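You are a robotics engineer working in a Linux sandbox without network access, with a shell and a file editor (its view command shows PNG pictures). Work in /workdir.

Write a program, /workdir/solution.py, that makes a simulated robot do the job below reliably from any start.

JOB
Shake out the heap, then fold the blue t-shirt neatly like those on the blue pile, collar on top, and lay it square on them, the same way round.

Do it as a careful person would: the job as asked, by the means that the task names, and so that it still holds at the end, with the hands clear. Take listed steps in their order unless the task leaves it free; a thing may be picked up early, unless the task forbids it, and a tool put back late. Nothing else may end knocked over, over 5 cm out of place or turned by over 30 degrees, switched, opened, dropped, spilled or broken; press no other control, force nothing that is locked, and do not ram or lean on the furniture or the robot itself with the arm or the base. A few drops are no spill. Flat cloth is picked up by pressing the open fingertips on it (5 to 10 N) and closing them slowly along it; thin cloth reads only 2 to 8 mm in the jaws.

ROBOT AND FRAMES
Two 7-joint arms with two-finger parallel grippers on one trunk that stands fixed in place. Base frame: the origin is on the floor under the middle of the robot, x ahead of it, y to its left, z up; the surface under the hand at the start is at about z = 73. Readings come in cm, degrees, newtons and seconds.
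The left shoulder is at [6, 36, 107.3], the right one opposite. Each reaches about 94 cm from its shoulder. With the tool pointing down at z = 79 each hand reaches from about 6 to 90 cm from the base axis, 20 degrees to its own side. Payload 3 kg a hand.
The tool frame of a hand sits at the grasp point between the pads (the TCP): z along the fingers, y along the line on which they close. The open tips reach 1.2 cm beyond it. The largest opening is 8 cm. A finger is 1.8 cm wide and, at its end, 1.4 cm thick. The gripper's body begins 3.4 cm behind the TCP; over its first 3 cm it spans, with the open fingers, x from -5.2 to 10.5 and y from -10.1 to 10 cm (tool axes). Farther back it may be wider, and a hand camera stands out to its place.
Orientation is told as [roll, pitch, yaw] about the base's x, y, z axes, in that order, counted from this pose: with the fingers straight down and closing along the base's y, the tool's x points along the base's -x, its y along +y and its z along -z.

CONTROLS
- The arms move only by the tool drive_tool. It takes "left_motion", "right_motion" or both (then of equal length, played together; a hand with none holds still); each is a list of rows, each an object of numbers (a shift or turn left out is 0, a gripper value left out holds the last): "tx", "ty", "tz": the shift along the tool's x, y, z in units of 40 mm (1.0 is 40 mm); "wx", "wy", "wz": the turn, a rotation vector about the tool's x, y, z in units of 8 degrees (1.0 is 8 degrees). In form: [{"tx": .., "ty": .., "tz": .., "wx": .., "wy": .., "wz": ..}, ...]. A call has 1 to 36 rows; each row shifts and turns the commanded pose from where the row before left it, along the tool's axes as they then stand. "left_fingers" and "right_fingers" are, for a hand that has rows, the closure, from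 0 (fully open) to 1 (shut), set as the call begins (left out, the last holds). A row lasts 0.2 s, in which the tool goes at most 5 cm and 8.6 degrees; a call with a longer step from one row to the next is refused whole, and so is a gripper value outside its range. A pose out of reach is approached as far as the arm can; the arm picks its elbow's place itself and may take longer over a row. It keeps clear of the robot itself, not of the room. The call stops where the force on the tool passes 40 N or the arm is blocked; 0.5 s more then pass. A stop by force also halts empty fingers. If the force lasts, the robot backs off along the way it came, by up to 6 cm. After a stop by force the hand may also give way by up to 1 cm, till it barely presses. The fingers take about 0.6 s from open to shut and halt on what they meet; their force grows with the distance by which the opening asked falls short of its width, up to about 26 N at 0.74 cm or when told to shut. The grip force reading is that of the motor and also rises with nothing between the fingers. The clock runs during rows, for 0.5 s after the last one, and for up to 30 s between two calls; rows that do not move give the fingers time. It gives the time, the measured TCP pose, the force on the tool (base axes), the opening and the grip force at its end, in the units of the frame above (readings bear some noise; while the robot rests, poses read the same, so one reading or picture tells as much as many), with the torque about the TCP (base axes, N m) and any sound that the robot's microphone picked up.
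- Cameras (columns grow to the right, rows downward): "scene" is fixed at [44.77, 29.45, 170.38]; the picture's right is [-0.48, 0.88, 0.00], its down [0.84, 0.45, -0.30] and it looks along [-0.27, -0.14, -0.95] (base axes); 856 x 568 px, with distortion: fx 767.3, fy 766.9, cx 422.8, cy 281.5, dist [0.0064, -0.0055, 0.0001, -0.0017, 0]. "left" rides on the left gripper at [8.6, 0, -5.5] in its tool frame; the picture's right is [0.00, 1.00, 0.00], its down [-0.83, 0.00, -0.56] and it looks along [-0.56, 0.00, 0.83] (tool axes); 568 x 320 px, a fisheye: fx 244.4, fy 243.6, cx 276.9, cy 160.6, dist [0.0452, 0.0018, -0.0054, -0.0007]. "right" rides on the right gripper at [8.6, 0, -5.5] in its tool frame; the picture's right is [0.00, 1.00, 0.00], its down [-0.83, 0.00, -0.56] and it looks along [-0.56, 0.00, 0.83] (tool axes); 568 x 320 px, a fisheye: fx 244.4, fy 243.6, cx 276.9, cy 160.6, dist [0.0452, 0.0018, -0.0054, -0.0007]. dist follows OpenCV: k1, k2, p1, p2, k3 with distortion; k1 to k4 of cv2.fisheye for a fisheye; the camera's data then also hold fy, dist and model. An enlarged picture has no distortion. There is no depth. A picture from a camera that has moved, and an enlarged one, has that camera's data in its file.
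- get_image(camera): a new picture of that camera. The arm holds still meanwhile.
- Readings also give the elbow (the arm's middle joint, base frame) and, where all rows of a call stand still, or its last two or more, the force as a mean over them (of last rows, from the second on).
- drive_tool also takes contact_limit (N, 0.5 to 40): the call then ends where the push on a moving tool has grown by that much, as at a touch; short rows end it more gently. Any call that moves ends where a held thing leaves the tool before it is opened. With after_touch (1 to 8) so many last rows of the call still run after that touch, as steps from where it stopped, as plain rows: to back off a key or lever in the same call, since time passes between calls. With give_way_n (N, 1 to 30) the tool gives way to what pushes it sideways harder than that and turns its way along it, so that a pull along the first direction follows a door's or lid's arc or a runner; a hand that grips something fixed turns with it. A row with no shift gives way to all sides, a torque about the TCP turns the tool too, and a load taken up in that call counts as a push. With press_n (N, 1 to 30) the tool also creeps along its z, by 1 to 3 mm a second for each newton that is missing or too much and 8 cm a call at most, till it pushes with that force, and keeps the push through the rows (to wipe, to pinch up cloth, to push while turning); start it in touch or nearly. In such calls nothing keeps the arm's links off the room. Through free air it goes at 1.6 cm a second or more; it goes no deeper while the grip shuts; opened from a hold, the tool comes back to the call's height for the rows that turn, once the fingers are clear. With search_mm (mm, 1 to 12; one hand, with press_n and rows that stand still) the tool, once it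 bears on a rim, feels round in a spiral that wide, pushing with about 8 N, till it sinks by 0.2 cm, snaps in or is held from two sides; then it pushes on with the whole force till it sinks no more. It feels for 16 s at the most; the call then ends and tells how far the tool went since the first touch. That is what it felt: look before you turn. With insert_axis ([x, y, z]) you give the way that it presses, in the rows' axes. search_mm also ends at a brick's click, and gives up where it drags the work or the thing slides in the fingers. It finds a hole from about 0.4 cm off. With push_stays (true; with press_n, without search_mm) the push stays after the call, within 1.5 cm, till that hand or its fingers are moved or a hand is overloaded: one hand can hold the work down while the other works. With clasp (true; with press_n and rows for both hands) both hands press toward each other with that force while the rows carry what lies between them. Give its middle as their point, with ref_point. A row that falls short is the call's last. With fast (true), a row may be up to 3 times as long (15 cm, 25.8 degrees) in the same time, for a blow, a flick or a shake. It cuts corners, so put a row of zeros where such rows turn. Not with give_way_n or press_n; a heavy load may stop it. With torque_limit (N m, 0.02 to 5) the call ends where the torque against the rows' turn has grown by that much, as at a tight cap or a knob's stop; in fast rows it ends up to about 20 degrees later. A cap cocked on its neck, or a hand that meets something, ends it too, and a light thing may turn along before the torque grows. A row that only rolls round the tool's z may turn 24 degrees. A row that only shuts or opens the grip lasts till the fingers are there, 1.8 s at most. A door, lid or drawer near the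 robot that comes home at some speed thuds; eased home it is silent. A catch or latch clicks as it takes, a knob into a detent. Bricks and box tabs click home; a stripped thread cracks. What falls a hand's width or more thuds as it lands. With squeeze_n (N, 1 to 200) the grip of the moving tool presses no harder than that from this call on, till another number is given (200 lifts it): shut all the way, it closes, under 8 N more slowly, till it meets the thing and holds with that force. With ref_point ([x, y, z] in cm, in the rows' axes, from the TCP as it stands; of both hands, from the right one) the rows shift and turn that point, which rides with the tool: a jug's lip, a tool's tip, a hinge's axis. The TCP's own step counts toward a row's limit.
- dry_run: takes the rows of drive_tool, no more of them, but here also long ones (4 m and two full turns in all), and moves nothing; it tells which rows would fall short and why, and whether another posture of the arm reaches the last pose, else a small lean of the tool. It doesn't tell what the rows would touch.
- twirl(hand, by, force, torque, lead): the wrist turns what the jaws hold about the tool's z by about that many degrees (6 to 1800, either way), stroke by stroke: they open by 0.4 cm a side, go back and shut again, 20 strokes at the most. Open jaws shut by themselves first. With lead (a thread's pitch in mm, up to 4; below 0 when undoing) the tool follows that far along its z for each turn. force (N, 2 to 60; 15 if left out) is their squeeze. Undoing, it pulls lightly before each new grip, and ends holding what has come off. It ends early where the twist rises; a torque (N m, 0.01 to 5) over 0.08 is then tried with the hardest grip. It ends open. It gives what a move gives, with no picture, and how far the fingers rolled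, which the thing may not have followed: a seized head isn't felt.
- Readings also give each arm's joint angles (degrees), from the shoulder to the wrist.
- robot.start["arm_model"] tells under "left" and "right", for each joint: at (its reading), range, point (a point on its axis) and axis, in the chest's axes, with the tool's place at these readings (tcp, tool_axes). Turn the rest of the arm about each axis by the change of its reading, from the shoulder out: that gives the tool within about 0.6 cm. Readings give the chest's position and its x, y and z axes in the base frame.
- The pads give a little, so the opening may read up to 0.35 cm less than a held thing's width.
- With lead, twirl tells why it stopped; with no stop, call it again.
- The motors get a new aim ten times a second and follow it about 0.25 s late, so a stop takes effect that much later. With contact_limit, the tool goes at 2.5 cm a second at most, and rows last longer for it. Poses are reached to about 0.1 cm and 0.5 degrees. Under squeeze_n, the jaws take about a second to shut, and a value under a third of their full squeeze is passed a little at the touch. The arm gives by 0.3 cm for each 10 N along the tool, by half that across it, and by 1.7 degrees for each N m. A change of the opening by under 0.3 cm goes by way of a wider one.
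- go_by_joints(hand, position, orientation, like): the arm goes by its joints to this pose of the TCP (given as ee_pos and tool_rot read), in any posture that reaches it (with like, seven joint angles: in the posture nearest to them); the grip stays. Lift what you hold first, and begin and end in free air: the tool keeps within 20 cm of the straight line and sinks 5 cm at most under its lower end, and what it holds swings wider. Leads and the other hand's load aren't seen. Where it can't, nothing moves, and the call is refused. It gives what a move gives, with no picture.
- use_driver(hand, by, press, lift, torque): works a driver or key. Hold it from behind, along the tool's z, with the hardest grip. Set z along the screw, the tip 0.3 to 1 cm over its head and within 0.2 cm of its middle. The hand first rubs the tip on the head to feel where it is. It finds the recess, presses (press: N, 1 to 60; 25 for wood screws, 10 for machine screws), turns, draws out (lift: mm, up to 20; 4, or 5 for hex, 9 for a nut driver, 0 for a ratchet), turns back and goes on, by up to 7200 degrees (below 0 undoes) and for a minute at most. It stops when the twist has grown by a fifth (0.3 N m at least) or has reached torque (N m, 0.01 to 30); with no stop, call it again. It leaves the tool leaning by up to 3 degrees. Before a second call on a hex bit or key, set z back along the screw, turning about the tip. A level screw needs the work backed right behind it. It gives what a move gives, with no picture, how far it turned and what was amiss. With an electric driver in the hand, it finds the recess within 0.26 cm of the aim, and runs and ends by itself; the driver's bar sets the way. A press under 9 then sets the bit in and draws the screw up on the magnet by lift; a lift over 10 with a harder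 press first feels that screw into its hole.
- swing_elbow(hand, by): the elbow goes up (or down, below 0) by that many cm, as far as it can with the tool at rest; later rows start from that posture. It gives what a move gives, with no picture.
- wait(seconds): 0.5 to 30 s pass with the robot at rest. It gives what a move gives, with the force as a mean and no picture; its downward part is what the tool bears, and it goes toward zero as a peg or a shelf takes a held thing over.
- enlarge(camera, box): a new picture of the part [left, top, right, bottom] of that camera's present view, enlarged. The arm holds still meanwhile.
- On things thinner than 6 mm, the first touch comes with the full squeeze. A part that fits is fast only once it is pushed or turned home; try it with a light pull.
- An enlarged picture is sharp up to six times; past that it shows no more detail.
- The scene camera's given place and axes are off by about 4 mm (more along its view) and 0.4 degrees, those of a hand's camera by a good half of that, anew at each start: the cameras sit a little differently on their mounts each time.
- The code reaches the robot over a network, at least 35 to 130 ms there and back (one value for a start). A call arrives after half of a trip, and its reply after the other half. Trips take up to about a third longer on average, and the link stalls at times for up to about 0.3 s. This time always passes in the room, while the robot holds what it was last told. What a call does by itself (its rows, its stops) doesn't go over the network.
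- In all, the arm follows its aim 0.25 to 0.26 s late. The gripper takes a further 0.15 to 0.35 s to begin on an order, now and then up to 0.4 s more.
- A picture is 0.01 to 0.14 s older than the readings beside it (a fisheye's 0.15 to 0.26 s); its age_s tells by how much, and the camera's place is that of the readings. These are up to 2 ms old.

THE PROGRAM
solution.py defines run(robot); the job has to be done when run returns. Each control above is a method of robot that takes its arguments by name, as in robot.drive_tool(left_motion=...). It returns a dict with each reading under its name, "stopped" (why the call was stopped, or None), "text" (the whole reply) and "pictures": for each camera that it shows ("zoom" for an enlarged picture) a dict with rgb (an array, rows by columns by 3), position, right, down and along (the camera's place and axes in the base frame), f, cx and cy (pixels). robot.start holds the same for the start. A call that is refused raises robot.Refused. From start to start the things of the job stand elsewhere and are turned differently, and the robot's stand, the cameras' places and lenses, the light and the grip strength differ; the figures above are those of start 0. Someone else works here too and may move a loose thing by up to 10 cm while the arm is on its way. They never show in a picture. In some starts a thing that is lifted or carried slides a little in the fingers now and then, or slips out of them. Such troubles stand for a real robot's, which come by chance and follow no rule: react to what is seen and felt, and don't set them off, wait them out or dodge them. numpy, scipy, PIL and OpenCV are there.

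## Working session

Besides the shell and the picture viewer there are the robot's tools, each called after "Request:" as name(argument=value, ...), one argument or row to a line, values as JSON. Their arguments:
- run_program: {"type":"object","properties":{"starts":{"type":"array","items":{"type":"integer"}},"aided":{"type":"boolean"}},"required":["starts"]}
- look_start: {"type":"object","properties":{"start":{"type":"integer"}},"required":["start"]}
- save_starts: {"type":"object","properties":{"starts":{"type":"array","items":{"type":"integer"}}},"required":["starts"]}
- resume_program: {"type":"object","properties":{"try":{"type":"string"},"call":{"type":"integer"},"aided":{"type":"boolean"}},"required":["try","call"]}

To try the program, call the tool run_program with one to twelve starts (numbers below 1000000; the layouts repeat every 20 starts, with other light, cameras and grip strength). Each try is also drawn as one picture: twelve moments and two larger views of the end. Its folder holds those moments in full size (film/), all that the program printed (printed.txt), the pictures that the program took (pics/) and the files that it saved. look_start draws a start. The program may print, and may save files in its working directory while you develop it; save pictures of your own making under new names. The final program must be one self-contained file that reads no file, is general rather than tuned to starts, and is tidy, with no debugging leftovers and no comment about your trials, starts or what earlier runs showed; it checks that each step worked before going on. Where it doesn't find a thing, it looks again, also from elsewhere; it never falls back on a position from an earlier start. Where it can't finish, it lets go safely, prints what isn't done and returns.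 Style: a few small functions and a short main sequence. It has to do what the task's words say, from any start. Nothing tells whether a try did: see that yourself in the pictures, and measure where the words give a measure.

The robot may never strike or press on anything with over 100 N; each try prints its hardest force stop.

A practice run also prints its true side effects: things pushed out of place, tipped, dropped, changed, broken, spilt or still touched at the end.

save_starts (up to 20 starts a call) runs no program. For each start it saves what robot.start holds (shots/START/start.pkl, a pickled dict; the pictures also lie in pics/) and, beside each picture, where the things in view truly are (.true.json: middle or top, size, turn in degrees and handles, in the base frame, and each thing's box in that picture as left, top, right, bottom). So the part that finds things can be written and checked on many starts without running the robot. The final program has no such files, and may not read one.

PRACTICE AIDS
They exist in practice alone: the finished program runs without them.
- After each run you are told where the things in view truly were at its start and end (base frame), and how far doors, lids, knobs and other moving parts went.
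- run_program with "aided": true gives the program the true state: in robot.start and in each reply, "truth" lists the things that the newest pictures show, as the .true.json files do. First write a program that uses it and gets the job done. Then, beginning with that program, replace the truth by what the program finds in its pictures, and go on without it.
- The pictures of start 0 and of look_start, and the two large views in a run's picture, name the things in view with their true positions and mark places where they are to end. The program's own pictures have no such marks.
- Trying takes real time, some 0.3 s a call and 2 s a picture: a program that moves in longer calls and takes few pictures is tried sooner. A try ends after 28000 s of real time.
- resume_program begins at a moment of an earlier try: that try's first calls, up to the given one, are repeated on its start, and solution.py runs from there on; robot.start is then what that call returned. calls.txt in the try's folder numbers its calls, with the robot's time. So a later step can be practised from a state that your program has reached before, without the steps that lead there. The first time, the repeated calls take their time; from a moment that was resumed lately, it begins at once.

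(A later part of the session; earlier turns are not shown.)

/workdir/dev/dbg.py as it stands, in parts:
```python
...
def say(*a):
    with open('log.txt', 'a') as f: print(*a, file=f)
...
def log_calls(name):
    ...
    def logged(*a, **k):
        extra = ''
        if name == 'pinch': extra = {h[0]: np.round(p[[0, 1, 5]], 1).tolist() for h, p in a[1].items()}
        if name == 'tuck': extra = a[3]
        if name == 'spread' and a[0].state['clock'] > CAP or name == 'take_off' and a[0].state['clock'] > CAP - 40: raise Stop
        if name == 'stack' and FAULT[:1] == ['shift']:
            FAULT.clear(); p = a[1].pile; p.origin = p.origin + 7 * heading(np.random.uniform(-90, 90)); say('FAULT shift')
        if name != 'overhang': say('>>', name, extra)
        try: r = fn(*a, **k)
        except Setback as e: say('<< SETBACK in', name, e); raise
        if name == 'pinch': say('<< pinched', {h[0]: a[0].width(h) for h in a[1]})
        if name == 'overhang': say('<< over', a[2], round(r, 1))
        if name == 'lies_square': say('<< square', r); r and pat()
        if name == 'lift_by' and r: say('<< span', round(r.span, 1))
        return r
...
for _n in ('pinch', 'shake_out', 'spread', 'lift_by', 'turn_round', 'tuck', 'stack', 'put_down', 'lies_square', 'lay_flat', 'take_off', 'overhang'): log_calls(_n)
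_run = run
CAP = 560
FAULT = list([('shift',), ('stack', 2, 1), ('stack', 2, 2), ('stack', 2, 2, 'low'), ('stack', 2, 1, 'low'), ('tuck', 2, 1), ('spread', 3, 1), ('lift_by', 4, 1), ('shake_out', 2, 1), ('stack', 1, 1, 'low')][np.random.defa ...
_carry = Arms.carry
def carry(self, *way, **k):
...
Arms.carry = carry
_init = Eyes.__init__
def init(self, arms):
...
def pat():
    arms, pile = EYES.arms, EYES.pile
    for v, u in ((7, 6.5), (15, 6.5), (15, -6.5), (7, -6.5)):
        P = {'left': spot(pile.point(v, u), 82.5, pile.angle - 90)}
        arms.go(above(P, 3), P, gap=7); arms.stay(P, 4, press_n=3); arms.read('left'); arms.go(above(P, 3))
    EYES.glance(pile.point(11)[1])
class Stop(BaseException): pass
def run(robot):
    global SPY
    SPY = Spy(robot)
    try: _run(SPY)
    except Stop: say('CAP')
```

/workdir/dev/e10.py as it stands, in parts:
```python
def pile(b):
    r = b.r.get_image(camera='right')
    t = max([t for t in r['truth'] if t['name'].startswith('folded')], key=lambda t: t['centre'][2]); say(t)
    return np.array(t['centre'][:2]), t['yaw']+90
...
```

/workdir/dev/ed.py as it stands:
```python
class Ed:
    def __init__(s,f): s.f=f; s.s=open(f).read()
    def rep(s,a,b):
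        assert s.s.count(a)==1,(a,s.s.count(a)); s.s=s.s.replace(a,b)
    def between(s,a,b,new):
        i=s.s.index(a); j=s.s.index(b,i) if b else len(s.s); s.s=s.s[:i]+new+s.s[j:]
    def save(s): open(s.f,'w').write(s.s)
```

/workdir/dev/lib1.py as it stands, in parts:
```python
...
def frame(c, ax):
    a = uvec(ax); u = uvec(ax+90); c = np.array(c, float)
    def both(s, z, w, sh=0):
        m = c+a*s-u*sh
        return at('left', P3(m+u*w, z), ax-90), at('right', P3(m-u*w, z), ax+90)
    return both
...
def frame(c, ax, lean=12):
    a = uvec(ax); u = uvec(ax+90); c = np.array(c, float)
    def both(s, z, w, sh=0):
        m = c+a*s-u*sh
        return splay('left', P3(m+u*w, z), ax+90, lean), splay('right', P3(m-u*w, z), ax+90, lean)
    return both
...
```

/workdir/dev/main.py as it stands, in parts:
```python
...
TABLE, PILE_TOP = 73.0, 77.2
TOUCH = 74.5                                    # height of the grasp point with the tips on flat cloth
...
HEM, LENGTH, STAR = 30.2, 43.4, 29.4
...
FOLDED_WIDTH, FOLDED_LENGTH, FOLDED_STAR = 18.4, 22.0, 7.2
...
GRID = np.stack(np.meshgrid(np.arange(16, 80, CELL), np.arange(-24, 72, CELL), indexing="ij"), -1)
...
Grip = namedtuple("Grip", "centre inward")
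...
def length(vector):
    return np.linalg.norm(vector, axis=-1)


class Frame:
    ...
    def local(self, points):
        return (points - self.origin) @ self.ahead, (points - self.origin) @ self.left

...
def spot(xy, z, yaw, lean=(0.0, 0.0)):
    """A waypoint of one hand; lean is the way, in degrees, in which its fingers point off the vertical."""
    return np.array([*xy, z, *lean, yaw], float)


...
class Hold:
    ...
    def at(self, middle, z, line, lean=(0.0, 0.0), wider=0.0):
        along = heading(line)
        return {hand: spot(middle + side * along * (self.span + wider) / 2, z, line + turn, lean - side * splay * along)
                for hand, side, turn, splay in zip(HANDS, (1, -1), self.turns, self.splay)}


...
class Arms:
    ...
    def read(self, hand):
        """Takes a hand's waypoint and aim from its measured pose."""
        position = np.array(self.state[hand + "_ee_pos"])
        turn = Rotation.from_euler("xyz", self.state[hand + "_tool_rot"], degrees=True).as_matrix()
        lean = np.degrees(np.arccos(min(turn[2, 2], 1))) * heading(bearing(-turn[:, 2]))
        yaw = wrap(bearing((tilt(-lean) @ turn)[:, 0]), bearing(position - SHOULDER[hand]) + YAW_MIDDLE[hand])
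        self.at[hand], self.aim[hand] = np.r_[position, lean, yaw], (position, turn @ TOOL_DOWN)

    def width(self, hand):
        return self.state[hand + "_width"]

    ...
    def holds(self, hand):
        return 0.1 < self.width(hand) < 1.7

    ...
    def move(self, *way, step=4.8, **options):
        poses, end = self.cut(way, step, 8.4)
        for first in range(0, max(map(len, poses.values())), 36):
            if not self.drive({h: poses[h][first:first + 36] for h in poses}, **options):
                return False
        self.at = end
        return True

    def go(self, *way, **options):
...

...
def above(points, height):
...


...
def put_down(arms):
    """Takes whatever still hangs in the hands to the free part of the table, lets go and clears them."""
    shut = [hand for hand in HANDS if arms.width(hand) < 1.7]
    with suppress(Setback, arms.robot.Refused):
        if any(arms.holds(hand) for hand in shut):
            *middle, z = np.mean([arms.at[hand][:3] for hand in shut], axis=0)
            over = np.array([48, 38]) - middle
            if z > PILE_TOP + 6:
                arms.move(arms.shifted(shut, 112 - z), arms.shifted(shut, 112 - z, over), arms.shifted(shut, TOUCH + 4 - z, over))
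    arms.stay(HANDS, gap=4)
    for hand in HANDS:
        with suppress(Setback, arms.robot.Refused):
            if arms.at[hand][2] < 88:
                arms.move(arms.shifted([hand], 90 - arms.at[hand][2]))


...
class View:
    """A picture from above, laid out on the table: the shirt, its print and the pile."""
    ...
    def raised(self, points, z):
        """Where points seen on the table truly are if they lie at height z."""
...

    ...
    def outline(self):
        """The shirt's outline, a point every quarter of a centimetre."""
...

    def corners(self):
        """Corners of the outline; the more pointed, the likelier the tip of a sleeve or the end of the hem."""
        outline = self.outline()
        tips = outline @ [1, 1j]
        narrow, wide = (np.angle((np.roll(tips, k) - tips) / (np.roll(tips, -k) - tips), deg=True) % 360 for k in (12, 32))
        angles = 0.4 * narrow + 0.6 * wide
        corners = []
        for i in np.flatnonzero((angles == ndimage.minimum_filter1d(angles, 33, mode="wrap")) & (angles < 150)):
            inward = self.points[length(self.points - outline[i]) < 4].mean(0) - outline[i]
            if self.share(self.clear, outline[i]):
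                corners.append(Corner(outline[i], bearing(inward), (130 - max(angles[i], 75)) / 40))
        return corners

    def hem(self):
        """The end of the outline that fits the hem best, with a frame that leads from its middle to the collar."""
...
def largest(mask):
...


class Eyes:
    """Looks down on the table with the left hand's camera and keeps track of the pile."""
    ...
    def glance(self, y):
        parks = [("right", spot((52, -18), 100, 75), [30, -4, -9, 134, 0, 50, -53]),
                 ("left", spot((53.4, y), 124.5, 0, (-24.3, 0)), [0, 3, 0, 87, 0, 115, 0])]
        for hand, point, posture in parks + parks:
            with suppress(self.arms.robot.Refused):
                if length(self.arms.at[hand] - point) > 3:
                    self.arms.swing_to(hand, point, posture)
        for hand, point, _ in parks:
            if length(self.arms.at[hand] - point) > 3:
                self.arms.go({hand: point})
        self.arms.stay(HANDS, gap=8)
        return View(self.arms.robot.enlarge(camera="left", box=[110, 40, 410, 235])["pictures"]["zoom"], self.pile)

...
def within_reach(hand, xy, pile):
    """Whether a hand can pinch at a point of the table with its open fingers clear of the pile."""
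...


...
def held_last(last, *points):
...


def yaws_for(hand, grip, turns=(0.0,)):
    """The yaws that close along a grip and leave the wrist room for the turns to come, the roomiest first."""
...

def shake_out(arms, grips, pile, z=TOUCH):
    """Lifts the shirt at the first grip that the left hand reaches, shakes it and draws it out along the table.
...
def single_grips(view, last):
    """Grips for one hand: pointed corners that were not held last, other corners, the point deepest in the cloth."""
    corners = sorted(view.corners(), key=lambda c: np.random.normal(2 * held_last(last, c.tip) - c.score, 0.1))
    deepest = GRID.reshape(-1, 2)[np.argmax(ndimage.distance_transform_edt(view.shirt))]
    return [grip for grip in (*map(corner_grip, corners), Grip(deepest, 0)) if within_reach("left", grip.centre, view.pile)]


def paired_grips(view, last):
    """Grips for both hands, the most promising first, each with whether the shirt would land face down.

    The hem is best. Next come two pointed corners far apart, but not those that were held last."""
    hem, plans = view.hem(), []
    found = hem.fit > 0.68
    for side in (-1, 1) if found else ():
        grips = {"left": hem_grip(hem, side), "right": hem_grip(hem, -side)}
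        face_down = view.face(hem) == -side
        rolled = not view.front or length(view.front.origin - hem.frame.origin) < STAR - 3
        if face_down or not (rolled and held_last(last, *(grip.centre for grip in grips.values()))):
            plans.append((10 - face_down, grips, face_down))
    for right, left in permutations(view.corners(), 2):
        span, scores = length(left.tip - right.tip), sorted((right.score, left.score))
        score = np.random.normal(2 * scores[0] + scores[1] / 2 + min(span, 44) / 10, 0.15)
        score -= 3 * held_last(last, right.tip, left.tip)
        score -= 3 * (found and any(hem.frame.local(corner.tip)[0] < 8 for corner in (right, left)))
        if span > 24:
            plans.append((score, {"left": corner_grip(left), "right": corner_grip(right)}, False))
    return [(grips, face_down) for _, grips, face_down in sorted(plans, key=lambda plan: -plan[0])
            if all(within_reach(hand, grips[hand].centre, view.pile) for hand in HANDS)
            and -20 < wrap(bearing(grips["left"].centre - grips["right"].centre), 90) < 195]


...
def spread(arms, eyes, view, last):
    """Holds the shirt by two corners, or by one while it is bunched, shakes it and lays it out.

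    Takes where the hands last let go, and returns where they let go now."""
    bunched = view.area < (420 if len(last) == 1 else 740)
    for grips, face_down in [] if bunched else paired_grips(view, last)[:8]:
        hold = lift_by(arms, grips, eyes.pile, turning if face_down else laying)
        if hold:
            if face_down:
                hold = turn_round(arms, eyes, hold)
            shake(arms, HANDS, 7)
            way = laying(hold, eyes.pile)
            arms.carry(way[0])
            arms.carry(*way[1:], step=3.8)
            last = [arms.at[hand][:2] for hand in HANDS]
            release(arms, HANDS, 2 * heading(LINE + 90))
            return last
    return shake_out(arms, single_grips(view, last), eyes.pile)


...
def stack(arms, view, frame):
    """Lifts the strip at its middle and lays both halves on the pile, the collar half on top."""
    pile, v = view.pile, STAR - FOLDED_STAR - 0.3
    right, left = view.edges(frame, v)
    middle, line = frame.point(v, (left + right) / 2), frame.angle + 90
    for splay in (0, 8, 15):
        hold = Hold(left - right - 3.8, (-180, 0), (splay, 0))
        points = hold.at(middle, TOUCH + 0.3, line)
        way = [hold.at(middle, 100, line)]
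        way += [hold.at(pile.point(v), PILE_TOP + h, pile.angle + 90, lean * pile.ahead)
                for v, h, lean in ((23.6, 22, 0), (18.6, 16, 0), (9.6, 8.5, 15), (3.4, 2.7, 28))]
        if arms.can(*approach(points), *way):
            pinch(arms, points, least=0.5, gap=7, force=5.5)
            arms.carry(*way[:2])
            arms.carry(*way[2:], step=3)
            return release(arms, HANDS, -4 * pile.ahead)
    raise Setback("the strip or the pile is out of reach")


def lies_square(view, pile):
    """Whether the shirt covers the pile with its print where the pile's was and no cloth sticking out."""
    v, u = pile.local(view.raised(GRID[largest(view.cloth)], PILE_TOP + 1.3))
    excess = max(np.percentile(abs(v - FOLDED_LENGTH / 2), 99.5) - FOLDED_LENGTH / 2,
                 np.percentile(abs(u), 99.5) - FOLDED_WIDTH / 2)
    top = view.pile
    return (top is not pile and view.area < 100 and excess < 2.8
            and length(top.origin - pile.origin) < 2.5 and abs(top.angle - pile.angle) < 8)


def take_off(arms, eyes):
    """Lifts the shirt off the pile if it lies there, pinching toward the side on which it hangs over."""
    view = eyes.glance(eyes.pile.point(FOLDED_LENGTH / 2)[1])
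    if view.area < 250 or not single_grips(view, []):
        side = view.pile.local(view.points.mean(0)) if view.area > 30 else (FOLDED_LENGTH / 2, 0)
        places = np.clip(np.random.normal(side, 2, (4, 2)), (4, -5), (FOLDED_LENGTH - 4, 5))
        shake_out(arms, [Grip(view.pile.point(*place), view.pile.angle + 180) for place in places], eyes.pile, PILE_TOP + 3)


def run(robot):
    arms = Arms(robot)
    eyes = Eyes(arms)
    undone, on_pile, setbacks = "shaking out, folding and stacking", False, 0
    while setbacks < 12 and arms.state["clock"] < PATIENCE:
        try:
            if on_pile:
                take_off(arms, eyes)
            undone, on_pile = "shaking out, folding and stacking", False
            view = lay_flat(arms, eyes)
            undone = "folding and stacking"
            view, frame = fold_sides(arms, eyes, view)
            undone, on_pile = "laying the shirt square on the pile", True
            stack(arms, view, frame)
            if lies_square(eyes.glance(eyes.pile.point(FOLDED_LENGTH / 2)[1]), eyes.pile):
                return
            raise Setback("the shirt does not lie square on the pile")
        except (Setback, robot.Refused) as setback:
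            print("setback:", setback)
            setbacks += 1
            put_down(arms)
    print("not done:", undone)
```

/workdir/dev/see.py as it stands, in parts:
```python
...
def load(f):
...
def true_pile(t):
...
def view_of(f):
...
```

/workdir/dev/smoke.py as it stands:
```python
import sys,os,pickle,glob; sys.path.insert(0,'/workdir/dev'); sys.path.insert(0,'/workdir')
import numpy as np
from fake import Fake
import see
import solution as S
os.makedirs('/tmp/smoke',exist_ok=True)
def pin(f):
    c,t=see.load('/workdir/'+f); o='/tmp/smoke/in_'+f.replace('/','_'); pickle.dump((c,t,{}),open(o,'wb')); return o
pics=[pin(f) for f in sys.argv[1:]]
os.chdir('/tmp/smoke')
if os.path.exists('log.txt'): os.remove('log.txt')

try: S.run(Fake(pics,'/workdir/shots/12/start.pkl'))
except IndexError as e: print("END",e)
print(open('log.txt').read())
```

```bash
cd /workdir; cat > dev/m6.py <<'E'
import sys,re,glob; sys.path.insert(0,'dev')
from see import *
for r in sys.argv[1:]:
  for d in sorted(glob.glob(f'runs/{r}_start*')):
    lg=open(d+'/log.txt').read()
    for m in re.finditer(r'PIC (\d+)[^\n]*\n>> lies_square',lg):
        c,t=load(f'{d}/p{int(m[1]):02d}_left.pkl'); P=true_pile(t)
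        if not P: continue
        s=[x for x in t if x['name']=='blue t-shirt'][0]
        L=lambda p: np.round([*P.local(np.array(p[:2])),p[2]-77.2],1).tolist()
        print(d[5:],m[1],'neck',L(s['neck']),'hem',L(s['own_corners'][0]),L(s['own_corners'][1]),'sl',L(s['own_corners'][2]),L(s['own_corners'][3]),'c',L(s['centre']),'top',round(s['top_z']-77.2,1),s['lies_open'])
E
python dev/m6.py 029 031; python - <<'E'
import pickle
for f in ['runs/031_start95/p07_left.pkl','runs/031_start95/p09_left.pkl','runs/031_start95/p05_left.pkl']:
    c,t,l=pickle.load(open(f,'rb')); print(t[0])
E
```

```text
029_start76 12 neck [20.2, 0.6, 1.3] hem [18.9, 5.2, 3.3] [19.5, -5.2, 1.0] sl [15.3, 6.4, 3.1] [14.0, -3.6, 2.0] c [10.4, 0.4, 1.5] top 4.3 0.23
029_start77 13 neck [20.5, -0.3, 0.1] hem [20.6, 7.2, 0.9] [19.2, -7.5, 1.4] sl [16.0, 3.3, 1.6] [17.9, -3.1, 2.9] c [10.8, 0.4, 1.4] top 3.8 0.28
029_start78 9 neck [19.6, 1.0, 1.0] hem [18.3, 5.3, 0.5] [19.4, -3.0, 1.2] sl [15.7, 4.3, 2.4] [10.7, 0.2, 1.4] c [9.1, -0.2, 1.5] top 3.8 0.24
029_start79 14 neck [20.1, 0.3, 0.4] hem [20.8, 4.0, 0.2] [15.6, -8.4, 1.7] sl [13.5, -1.4, 1.7] [13.9, -0.3, 2.4] c [10.2, 0.4, 1.4] top 3.7 0.26
029_start81 9 neck [19.9, 1.3, 0.4] hem [21.6, 6.1, 0.7] [18.3, -3.2, 0.3] sl [16.8, 3.4, 0.8] [14.1, -2.1, 2.2] c [10.8, 0.7, 1.7] top 4.3 0.25
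029_start82 9 neck [20.0, 0.5, 0.8] hem [21.7, 5.5, 0.7] [19.7, -2.4, 1.5] sl [13.9, 0.5, 2.7] [12.8, -0.6, 2.3] c [10.3, 0.3, 1.4] top 3.8 0.27
029_start84 11 neck [20.9, 0.4, 0.1] hem [20.3, 3.8, 1.1] [19.1, -2.5, 1.6] sl [16.9, 3.4, 1.3] [13.7, -2.6, 1.6] c [10.3, -0.2, 1.4] top 3.7 0.26
029_start85 8 neck [19.1, 1.4, 1.5] hem [20.2, 4.6, 1.1] [19.0, -3.5, 2.3] sl [13.7, 4.4, 1.1] [13.4, -2.8, 2.3] c [10.0, 0.4, 1.4] top 3.9 0.26
029_start85 18 neck [20.2, 1.5, 0.5] hem [21.2, 5.5, 0.4] [19.7, -5.4, 1.7] sl [15.2, 1.5, 0.5] [15.5, -1.9, 1.8] c [10.5, 0.5, 1.3] top 3.7 0.28
029_start86 9 neck [20.9, 0.1, 0.4] hem [21.5, 6.1, 0.2] [20.1, -2.8, 0.4] sl [12.0, -4.4, 2.8] [14.5, -1.2, 0.8] c [10.8, -0.1, 1.5] top 4.2 0.26
031_start92 14 neck [19.2, 1.1, 1.3] hem [21.9, 5.9, 1.4] [21.8, -6.2, 2.0] sl [15.8, 1.4, 1.3] [15.3, -1.4, 1.5] c [10.5, 0.3, 1.2] top 3.8 0.29
031_start94 15 neck [21.3, 0.2, 0.3] hem [21.3, 5.2, 0.4] [18.3, -5.0, 2.4] sl [13.9, -0.6, 2.3] [16.3, -1.4, 2.1] c [11.5, 0.6, 1.6] top 4.5 0.26
031_start95 10 neck [21.1, 1.0, 0.1] hem [20.9, 5.3, 1.1] [19.2, -4.4, 1.8] sl [14.3, -2.9, 3.2] [14.8, -0.7, 1.5] c [11.1, -0.1, 1.5] top 4.2 0.27
031_start96 19 neck [17.8, 0.8, 1.2] hem [18.9, 10.0, 1.0] [19.1, -5.1, 1.2] sl [11.9, 1.7, 1.0] [12.5, -1.8, 1.5] c [8.2, 1.2, 1.3] top 4.1 0.28
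031_start97 12 neck [20.2, 0.8, 0.2] hem [14.9, 12.1, 0.6] [18.5, -6.5, 1.4] sl [15.2, 3.4, 0.6] [13.6, -1.9, 1.8] c [10.3, 0.5, 1.6] top 3.9 0.27
031_start98 21 neck [21.8, 1.6, 0.1] hem [20.7, 6.9, 1.1] [19.0, -6.7, 1.2] sl [16.2, -1.4, 1.6] [16.7, 1.3, 1.2] c [11.5, 0.7, 1.6] top 4.7 0.27
031_start99 21 neck [21.5, 0.1, 0.2] hem [19.1, 8.1, 1.8] [18.9, -3.9, 1.4] sl [13.8, -4.2, 3.0] [15.0, -1.8, 2.8] c [10.8, 0.4, 1.3] top 3.9 0.27
{'name': 'blue t-shirt', 'centre': [47.8, 36.3, 73.5], 'corners': [[26.0, 25.0, 74.6], [55.8, 12.1, 73.6], [62.5, 54.8, 74.7], [28.3, 54.7, 74.8]], 'top_z': 76.1, 'own_corners': [[28.3, 54.7, 74.8], [25.9, 26.7, 73.7], [55.8, 12.1, 73.6], [63.3, 52.7, 75.5]], 'lies_open': 0.92, 'neck': [67.3, 33.5, 73.2]}
{'name': 'blue t-shirt', 'centre': [50.0, 27.0, 73.8], 'corners': [[27.0, 35.8, 73.9], [28.6, 19.1, 74.1], [68.6, 18.7, 73.2], [69.0, 35.8, 73.9]], 'top_z': 76.0, 'own_corners': [[27.2, 29.8, 73.2], [27.9, 23.2, 73.2], [60.7, 24.8, 73.6], [59.6, 27.0, 74.1]], 'lies_open': 0.49, 'neck': [69.4, 27.9, 73.2]}
{'name': 'blue t-shirt', 'centre': [47.6, 37.5, 73.5], 'corners': [[25.4, 23.1, 74.3], [58.1, 15.3, 74.0], [60.3, 59.3, 73.4], [29.1, 53.6, 74.2]], 'top_z': 76.2, 'own_corners': [[26.9, 23.9, 74.5], [31.3, 51.3, 74.1], [60.9, 58.4, 73.6], [58.1, 15.3, 74.0]], 'lies_open': 0.88, 'neck': [67.6, 36.5, 73.2]}
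```

View /workdir/runs/031_start95/film.png

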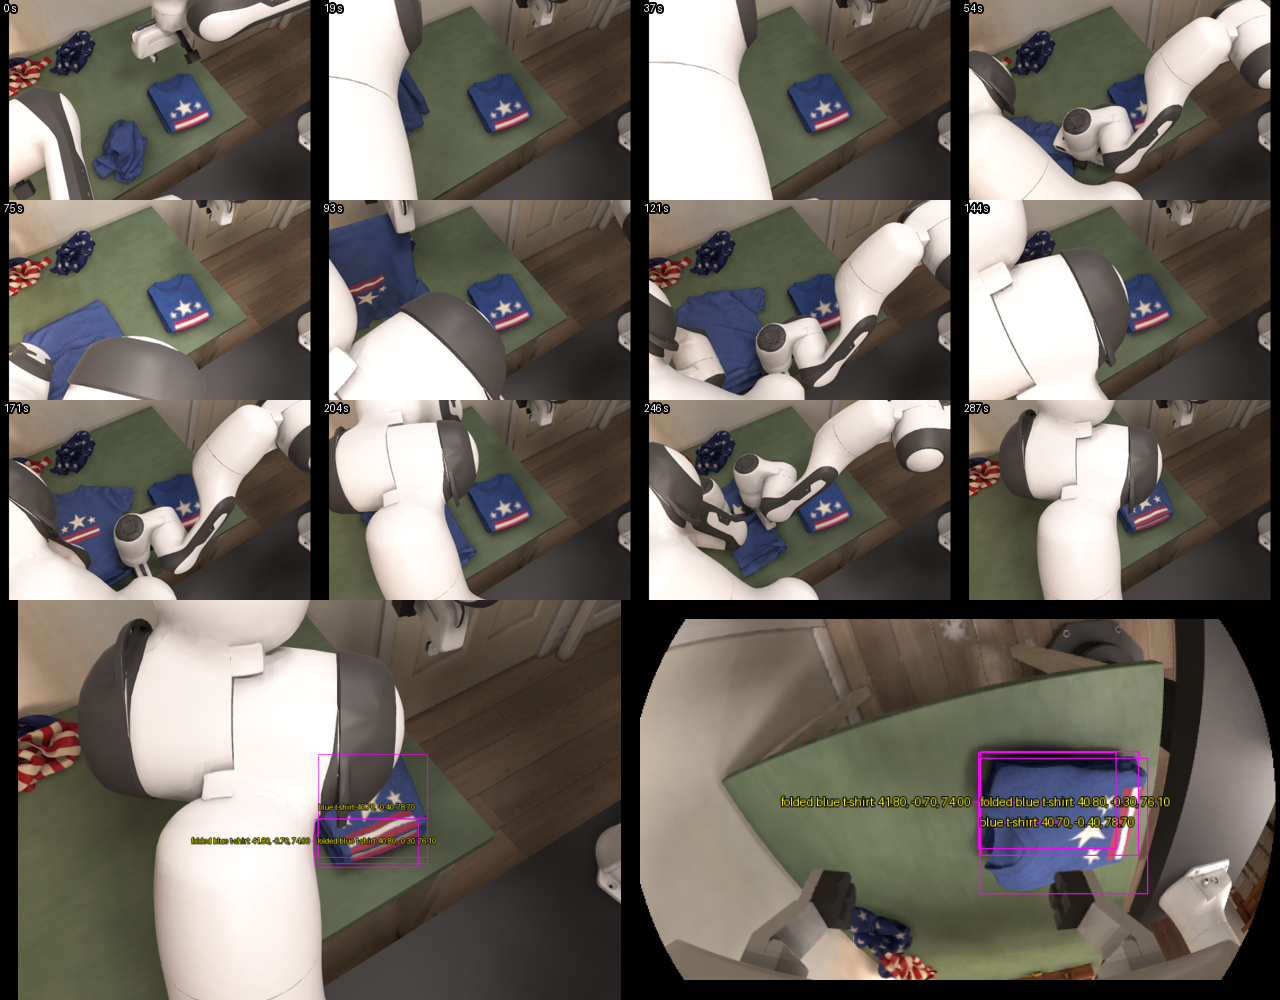

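```bash
cd /workdir; cp dev/main.py dev/main_v5.py; cat > /tmp/e.py <<'E'
import sys; sys.path.insert(0,'dev')
from ed import Ed
e=Ed('dev/main.py')
e.rep("return 0.1 < self.width(hand) < 1.7","return 0.1 < self.width(hand) < 2")
e.rep("if arms.width(hand) < 1.7]","if arms.width(hand) < 2]")
e.rep('''    def corners(self):''','''    def deepest(self):
        """The point of the shirt that is farthest from its outline."""
        return GRID.reshape(-1, 2)[np.argmax(ndimage.distance_transform_edt(self.shirt))]

    def corners(self):''')
e.rep('''    deepest = GRID.reshape(-1, 2)[np.argmax(ndimage.distance_transform_edt(view.shirt))]
    return [grip for grip in (*map(corner_grip, corners), Grip(deepest, 0)) if within_reach("left", grip.centre, view.pile)]
''','''    grips = (*map(corner_grip, corners), Grip(view.deepest(), 0))
    return [grip for grip in grips if within_reach("left", grip.centre, view.pile)]
''')
e.rep('spot((52, -18), 100, 75), [30, -4, -9, 134, 0, 50, -53]','spot((50, -26), 100, 70), [22, -4, -9, 138, 0, 46, -57]')
e.rep('''    The hem is best. Next come two pointed corners far apart, but not those that were held last."""''','''    The hem is best, then two pointed corners far apart. The last hold is repeated only to turn the shirt over."""''')
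e.rep('''        rolled = not view.front or length(view.front.origin - hem.frame.origin) < STAR - 3
        if face_down or not (rolled and held_last(last, *(grip.centre for grip in grips.values()))):
''','''        if face_down or not held_last(last, *(grip.centre for grip in grips.values())):
''')
e.rep("(420 if len(last) == 1 else 740)","(420 if len(last) == 1 else 620)")
e.rep("STAR - FOLDED_STAR - 0.3","STAR - FOLDED_STAR + 0.5")
e.rep("way = [hold.at(middle, 100, line)]","way = [hold.at(middle, 101, line)]")
e.rep("((23.6, 22, 0), (18.6, 16, 0),","((23.6, 22.8, 0), (18.6, 16.3, 0),")
e.between("def take_off(","def run(",'''def feel(arms, grip):
    """The height at which the left hand's open fingertips meet something at a grip."""
    point = {"left": spot(grip.centre, TOUCH, yaws_for("left", grip)[0])}
    arms.go(above(point, 20), above(point, 11), gap=4)
    arms.move(point, step=1, contact_limit=3)
    return arms.at["left"][2]


def take_off(arms, eyes):
    """Lifts the shirt off the pile. The more of it lies beside the pile, the likelier it is pinched there."""
    view = eyes.glance(14)
    if view.area > np.random.uniform(80, 220):
        place = np.random.normal(view.deepest(), 1)
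    else:
        side = view.pile.local(view.points.mean(0)) if view.area > 30 else (FOLDED_LENGTH / 2, 0)
        place = view.pile.point(*np.clip(np.random.normal(side, 2), (4, -5), (FOLDED_LENGTH - 4, 5)))
    grip = Grip(place, view.pile.angle + 180)
    shake_out(arms, [grip], eyes.pile, feel(arms, grip))


''')
e.save()
e=Ed('dev/dbg.py')
e.between("_init = Eyes.__init__","class Stop","")
e.rep("say('<< square', r); r and pat()","say('<< square', r)")
e.rep("CAP = 560","CAP = 600")
e.between("FAULT = list(","_carry =","FAULT = list([('shift',), ('stack', 2, 1), ('stack', 2, 2), ('stack', 2, 2, 'low'), ('stack', 2, 1, 'low'), ('stack', 1, 1, 'low'), (), ()][np.random.default_rng().integers(8)])\n")
e.rep("if name == 'spread' and a[0].state['clock'] > CAP or name == 'take_off' and a[0].state['clock'] > CAP - 40: raise Stop","if name in ('spread', 'take_off') and a[0].state['clock'] > CAP or name == 'spread' and TAKEN and a[2].area > 300 and a[0].state['clock'] > 380: raise Stop\n        if name == 'take_off': TAKEN.append(1)")
e.rep("_run = run","_run = run\nTAKEN = []")
e.save()
E
python /tmp/e.py; cat dev/main.py dev/dbg.py > solution.py; python dev/smoke.py runs/031_start95/p0[2-9]*.pkl runs/031_start96/p19* runs/031_start88/p17* runs/031_start95/p02* 2>&1 | cut -c1-170 | grep -v '^#.*\[\(release\|shake\|lift_by\|spread\|tuck\|pinch\)<' | tail -50; grep -h "right_joint" -r runs/031_start95/calls.txt | head -2; python - <<'E'
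import pickle
c,t,l=pickle.load(open('runs/031_start95/p07_left.pkl','rb')); print(l['right_joint angles'] if 'right_joint angles' in l else l.keys())
E
```

```text
#155 [glance<look] 1r 271.8s |l [53.4,32.0,124.5] [0,24,0] F[0.1,0.3,-0.3] w2.2 
#156 [glance<look] 1r 272.6s |l [53.4,32.0,124.5] [0,24,0] F[0.1,0.3,-0.3] w8.0 |r [50.0,-26.0,100.0] [0,0,70] F[0.1,-0.1,-0.6] w8.0 
#157 [glance<look] PIC 11 272.6s 0.21 81.6
>> spread 
>> shake_out 
>> pinch {'l': [61.2, 43.2, -10.2]}
<< pinched {'l': 0.4}
#162 [shake_out<spread] 1r 281.0s |l [46.0,32.0,127.0] [0,0,-38] F[0.1,0.3,-0.3] w0.4 
#164 [shake_out<spread] 1r 288.4s |l [61.0,57.0,76.0] [0,0,-38] F[0.1,0.3,-0.3] w0.4 
#167 [glance<look] 1r 293.6s |l [53.4,32.0,124.5] [0,24,0] F[0.1,0.3,-0.3] w2.2 
#168 [glance<look] 1r 294.4s |l [53.4,32.0,124.5] [0,24,0] F[0.1,0.3,-0.3] w8.0 |r [50.0,-26.0,100.0] [0,0,70] F[0.1,-0.1,-0.6] w8.0 
#169 [glance<look] PIC 12 294.4s 0.21 81.6
>> spread 
>> shake_out 
>> pinch {'l': [61.2, 43.2, -10.2]}
<< pinched {'l': 0.4}
#174 [shake_out<spread] 1r 302.8s |l [46.0,32.0,127.0] [0,0,-38] F[0.1,0.3,-0.3] w0.4 
#176 [shake_out<spread] 1r 310.2s |l [61.0,57.0,76.0] [0,0,-38] F[0.1,0.3,-0.3] w0.4 
#179 [glance<look] 1r 315.4s |l [53.4,32.0,124.5] [0,24,0] F[0.1,0.3,-0.3] w2.2 
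#180 [glance<look] 1r 316.2s |l [53.4,32.0,124.5] [0,24,0] F[0.1,0.3,-0.3] w8.0 |r [50.0,-26.0,100.0] [0,0,70] F[0.1,-0.1,-0.6] w8.0 
#181 [glance<look] PIC 13 316.2s 0.21 81.6
>> spread 
>> shake_out 
>> pinch {'l': [61.2, 43.2, -10.2]}
<< pinched {'l': 0.4}
#186 [shake_out<spread] 1r 324.6s |l [46.0,32.0,127.0] [0,0,-38] F[0.1,0.3,-0.3] w0.4 
#188 [shake_out<spread] 1r 332.0s |l [61.0,57.0,76.0] [0,0,-38] F[0.1,0.3,-0.3] w0.4 
#191 [glance<look] 1r 337.2s |l [53.4,32.0,124.5] [0,24,0] F[0.1,0.3,-0.3] w2.2 
#192 [glance<look] 1r 338.0s |l [53.4,32.0,124.5] [0,24,0] F[0.1,0.3,-0.3] w8.0 |r [50.0,-26.0,100.0] [0,0,70] F[0.1,-0.1,-0.6] w8.0 
#193 [glance<look] PIC 14 338.0s 0.21 81.6
>> spread 
>> shake_out 
>> pinch {'l': [61.2, 43.2, -10.2]}
<< pinched {'l': 0.4}
#198 [shake_out<spread] 1r 346.4s |l [46.0,32.0,127.0] [0,0,-38] F[0.1,0.3,-0.3] w0.4 
#200 [shake_out<spread] 1r 353.8s |l [61.0,57.0,76.0] [0,0,-38] F[0.1,0.3,-0.3] w0.4 
#203 [glance<look] 1r 359.0s |l [53.4,32.0,124.5] [0,24,0] F[0.1,0.3,-0.3] w2.2 
#204 [glance<look] 1r 359.8s |l [53.4,32.0,124.5] [0,24,0] F[0.1,0.3,-0.3] w8.0 |r [50.0,-26.0,100.0] [0,0,70] F[0.1,-0.1,-0.6] w8.0 
#205 [glance<look] PIC 15 359.8s 0.21 81.6
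>> spread 
>> shake_out 
>> pinch {'l': [61.2, 43.2, -10.2]}
<< pinched {'l': 0.4}
#210 [shake_out<spread] 1r 368.2s |l [46.0,32.0,127.0] [0,0,-38] F[0.1,0.3,-0.3] w0.4 
#212 [shake_out<spread] 1r 375.6s |l [61.0,57.0,76.0] [0,0,-38] F[0.1,0.3,-0.3] w0.4 
#215 [glance<look] 1r 380.8s |l [53.4,32.0,124.5] [0,24,0] F[0.1,0.3,-0.3] w2.2 
#216 [glance<look] 1r 381.6s |l [53.4,32.0,124.5] [0,24,0] F[0.1,0.3,-0.3] w8.0 |r [50.0,-26.0,100.0] [0,0,70] F[0.1,-0.1,-0.6] w8.0 
#217 [glance<look] PIC 16 381.6s 0.21 81.6
CAP

[25.8, -4.0, -4.5, 134.5, -0.3, 49.6, -53.5]
```

```bash
cd /workdir; cat > /tmp/e.py <<'E'
import sys; sys.path.insert(0,'dev')
from ed import Ed
e=Ed('dev/main.py')
e.between("def lies_square(","def feel(",'''def lies_square(eyes):
    """Whether the shirt covers the pile with its print where the pile's was and no cloth sticking out."""
    pile = eyes.pile
    for aside in (0, 10):
        view = eyes.glance(pile.point(FOLDED_LENGTH / 2)[1] + aside)
        if view.pile is not pile:
            v, u = pile.local(view.raised(GRID[largest(view.cloth)], PILE_TOP + 1.3))
            excess = np.maximum(abs(v - FOLDED_LENGTH / 2) - FOLDED_LENGTH / 2, abs(u) - FOLDED_WIDTH / 2)
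            return (view.area < 100 and np.percentile(excess, 99.9) < 2.9
                    and length(view.pile.origin - pile.origin) < 2.7 and abs(view.pile.angle - pile.angle) < 8)
    return False


''')
e.rep("if lies_square(eyes.glance(eyes.pile.point(FOLDED_LENGTH / 2)[1]), eyes.pile):","if lies_square(eyes):")
e.rep('[22, -4, -9, 138, 0, 46, -57]','[20, -4, -5, 138, 0, 47, -55]')
e.save()
E
python /tmp/e.py; cat dev/main.py dev/dbg.py > solution.py
cat > dev/m7.py <<'E'
import sys,re,glob; sys.path.insert(0,'dev')
from see import *
for r in sys.argv[1:]:
  for d in sorted(glob.glob(f'runs/{r}_start*')):
    lg=open(d+'/log.txt').read()
    for m in list(re.finditer(r'PIC (\d+)[^\n]*\n>> lies_square',lg))+list(re.finditer(r'>> lies_square[^\n]*\n(?:[^>][^\n]*\n)*?[^\n]*PIC (\d+)',lg))*(int(r)>31):
        n=int(m[1]); pile=view_of(f'{d}/p{n-1:02d}_left.pkl')[0].pile
        view=View(load(f'{d}/p{n:02d}_left.pkl')[0],pile)
        v, u = pile.local(view.raised(GRID[largest(view.cloth)], PILE_TOP + 1.3))
        excess = np.maximum(abs(v - FOLDED_LENGTH / 2) - FOLDED_LENGTH / 2, abs(u) - FOLDED_WIDTH / 2)
        print(d[5:],n,round(view.area),round(np.percentile(excess,99.9),1),np.round(pile.local(view.pile.origin),1),round(view.pile.angle-pile.angle,1))
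E
python dev/m7.py 029 031;  python dev/smoke.py runs/031_start95/p0[2-9]*.pkl runs/031_start88/p17* runs/031_start88/p17* runs/031_start88/p17* runs/031_start95/p02* 2>&1 | cut -c1-170 | grep -A28 '>> lies_square' | head -60
```

```text
029_start76 12 0 0.2 [-0.5 -0.4] 1.3
029_start77 13 7 1.3 [0.4 0.6] -4.8
029_start78 9 1 1.2 [-1.6  1.5] -3.2
029_start79 14 4 1.3 [-0.4  0.2] -1.3
029_start81 9 0 0.5 [0.1 0.3] -2.1
029_start82 9 0 0.8 [-0.7  0.6] -0.4
029_start84 11 0 1.2 [0.4 0.7] -2.9
029_start85 8 1 1.2 [-1.3  0.9] 1.5
029_start85 18 14 2.1 [0.  1.7] -3.6
029_start86 9 2 1.0 [0.5 0.1] -2.1
031_start92 14 15 2.0 [-0.7  0.6] -0.4
031_start94 15 0 1.7 [1.3 0.8] -1.9
031_start95 10 9 1.3 [0.2 0.2] 0.8
031_start96 19 21 2.3 [-3.1  0.1] 1.5
031_start97 12 6 2.8 [-0.4  0. ] 1.5
031_start98 21 14 1.5 [0.4 1. ] 2.2
031_start99 21 0 0.8 [0.5 0.8] -2.7
```

```bash
cd /workdir; sed -i 's/np.percentile(excess, 99.9) < 2.9/np.percentile(excess, 99.9) < 2.6/; s/pile.origin) < 2.7 and/pile.origin) < 3.2 and/' dev/main.py; cat dev/main.py dev/dbg.py > solution.py; sed -i "s/^FAULT = list(.*/FAULT = []/" solution.py; python dev/smoke.py runs/031_start95/p0[7-9]*.pkl runs/031_start96/p19* runs/031_start88/p17* runs/031_start95/p0[7-9]*.pkl runs/031_start95/p10* 2>&1 | cut -c1-150 | grep -v '^#.*\[\(release\|shake\|lift_by\|spread\|tuck\|pinch\)<' | tail -90 | grep -v 'glance<look. [0-9]'; cat dev/main.py dev/dbg.py > solution.py
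```

```text
setback: the shirt does not lie square on the pile
>> lay_flat 
#4 [glance<look] PIC 1 6.8s 0.92 76.1
<< over -1 13.1
<< over 1 11.1
>> tuck -1
>> pinch {'l': [63.6, 25.7, -8.9], 'r': [26.9, 31.4, 171.1]}
<< pinched {'l': 0.4, 'r': 0.4}
#17 [glance<look] PIC 2 26.8s 0.7 76.1
<< over -1 0.1
<< over 1 11.3
>> tuck 1
>> pinch {'l': [67.2, 33.3, -1.2], 'r': [28.2, 34.1, 178.8]}
<< pinched {'l': 0.4, 'r': 0.4}
#30 [glance<look] PIC 3 47.0s 0.49 76.0
<< over -1 0.4
<< over 1 0.0
>> stack 
>> pinch {'l': [49.2, 33.9, -89.5], 'r': [49.3, 20.5, 90.5]}
<< pinched {'l': 0.4, 'r': 0.4}
#43 [stack] 0r 63.8s |l [53.8,5.4,100.0] [0,0,-96] F[0.1,0.3,-0.3] w0.4 |r [52.4,-8.0,100.0] [0,0,84] F[0.1,-0.1,-0.6] w0.4 
#44 [stack] 0r 66.4s |l [33.7,7.5,79.9] [28,0,-96] F[0.1,0.3,-0.3] w0.4 |r [32.3,-5.8,79.9] [-28,0,84] F[0.1,-0.1,-0.6] w0.4 
>> lies_square 
#48 [glance<lies_square] 0r 72.6s |r [50.0,-26.0,100.0] [0,0,70] F[0.1,-0.1,-0.6] w2.2 
#49 [glance<lies_square] 0r 75.6s |l [53.4,0.0,124.5] [0,24,0] F[0.1,0.3,-0.3] w2.2 
#50 [glance<lies_square] 0r 76.4s |l [53.4,0.0,124.5] [0,24,0] F[0.1,0.3,-0.3] w8.0 |r [50.0,-26.0,100.0] [0,0,70] F[0.1,-0.1,-0.6] w8.0 
#51 [glance<lies_square] PIC 4 76.4s 0.28 81.3
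<< square False
>> put_down 
#52 [put_down] 0r 77.2s |l [53.4,0.0,124.5] [0,24,0] F[0.1,0.3,-0.3] w4.0 |r [50.0,-26.0,100.0] [0,0,70] F[0.1,-0.1,-0.6] w4.0 
>> take_off 
#53 [glance<take_off] 0r 80.2s |l [53.4,14.0,124.5] [0,24,0] F[0.1,0.3,-0.3] w4.0 
#54 [glance<take_off] 0r 81.0s |l [53.4,14.0,124.5] [0,24,0] F[0.1,0.3,-0.3] w8.0 |r [50.0,-26.0,100.0] [0,0,70] F[0.1,-0.1,-0.6] w8.0 
#55 [glance<take_off] PIC 5 81.0s 0.18 84.8
#56 [feel<take_off] 0r 84.0s |l [49.0,4.1,85.5] [0,0,-73] F[0.1,0.3,-0.3] w4.0 
#57 [feel<take_off] 0r 87.0s |l [49.0,4.1,80.0] [0,0,-73] F[0.1,0.3,-0.3] w4.0 
>> shake_out 
>> pinch {'l': [49.0, 4.1, -73.1]}
<< pinched {'l': 0.4}
#62 [shake_out<take_off] 0r 94.2s |l [46.0,32.0,127.0] [0,0,-38] F[0.1,0.3,-0.3] w0.4 
#64 [shake_out<take_off] 0r 101.6s |l [61.0,57.0,76.0] [0,0,-38] F[0.1,0.3,-0.3] w0.4 
>> lay_flat 
#69 [glance<look] PIC 6 107.6s 0.92 76.1
<< over -1 13.1
<< over 1 11.1
>> tuck -1
>> pinch {'l': [63.6, 25.7, -8.9], 'r': [26.9, 31.4, 171.1]}
<< pinched {'l': 0.4, 'r': 0.4}
#82 [glance<look] PIC 7 127.6s 0.7 76.1
<< over -1 0.1
<< over 1 11.3
>> tuck 1
>> pinch {'l': [67.2, 33.3, -1.2], 'r': [28.2, 34.1, 178.8]}
<< pinched {'l': 0.4, 'r': 0.4}
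#95 [glance<look] PIC 8 147.8s 0.49 76.0
<< over -1 0.4
<< over 1 0.0
>> stack 
>> pinch {'l': [49.2, 33.9, -89.5], 'r': [49.3, 20.5, 90.5]}
<< pinched {'l': 0.4, 'r': 0.4}
#108 [stack] 0r 164.6s |l [53.8,5.4,100.0] [0,0,-96] F[0.1,0.3,-0.3] w0.4 |r [52.4,-8.0,100.0] [0,0,84] F[0.1,-0.1,-0.6] w0.4 
#109 [stack] 0r 167.2s |l [33.7,7.5,79.9] [28,0,-96] F[0.1,0.3,-0.3] w0.4 |r [32.3,-5.8,79.9] [-28,0,84] F[0.1,-0.1,-0.6] w0.4 
>> lies_square 
#113 [glance<lies_square] 0r 173.4s |r [50.0,-26.0,100.0] [0,0,70] F[0.1,-0.1,-0.6] w2.2 
#114 [glance<lies_square] 0r 176.4s |l [53.4,0.0,124.5] [0,24,0] F[0.1,0.3,-0.3] w2.2 
#115 [glance<lies_square] 0r 177.2s |l [53.4,0.0,124.5] [0,24,0] F[0.1,0.3,-0.3] w8.0 |r [50.0,-26.0,100.0] [0,0,70] F[0.1,-0.1,-0.6] w8.0 
#116 [glance<lies_square] PIC 9 177.2s 0.27 81.4
<< square True
```

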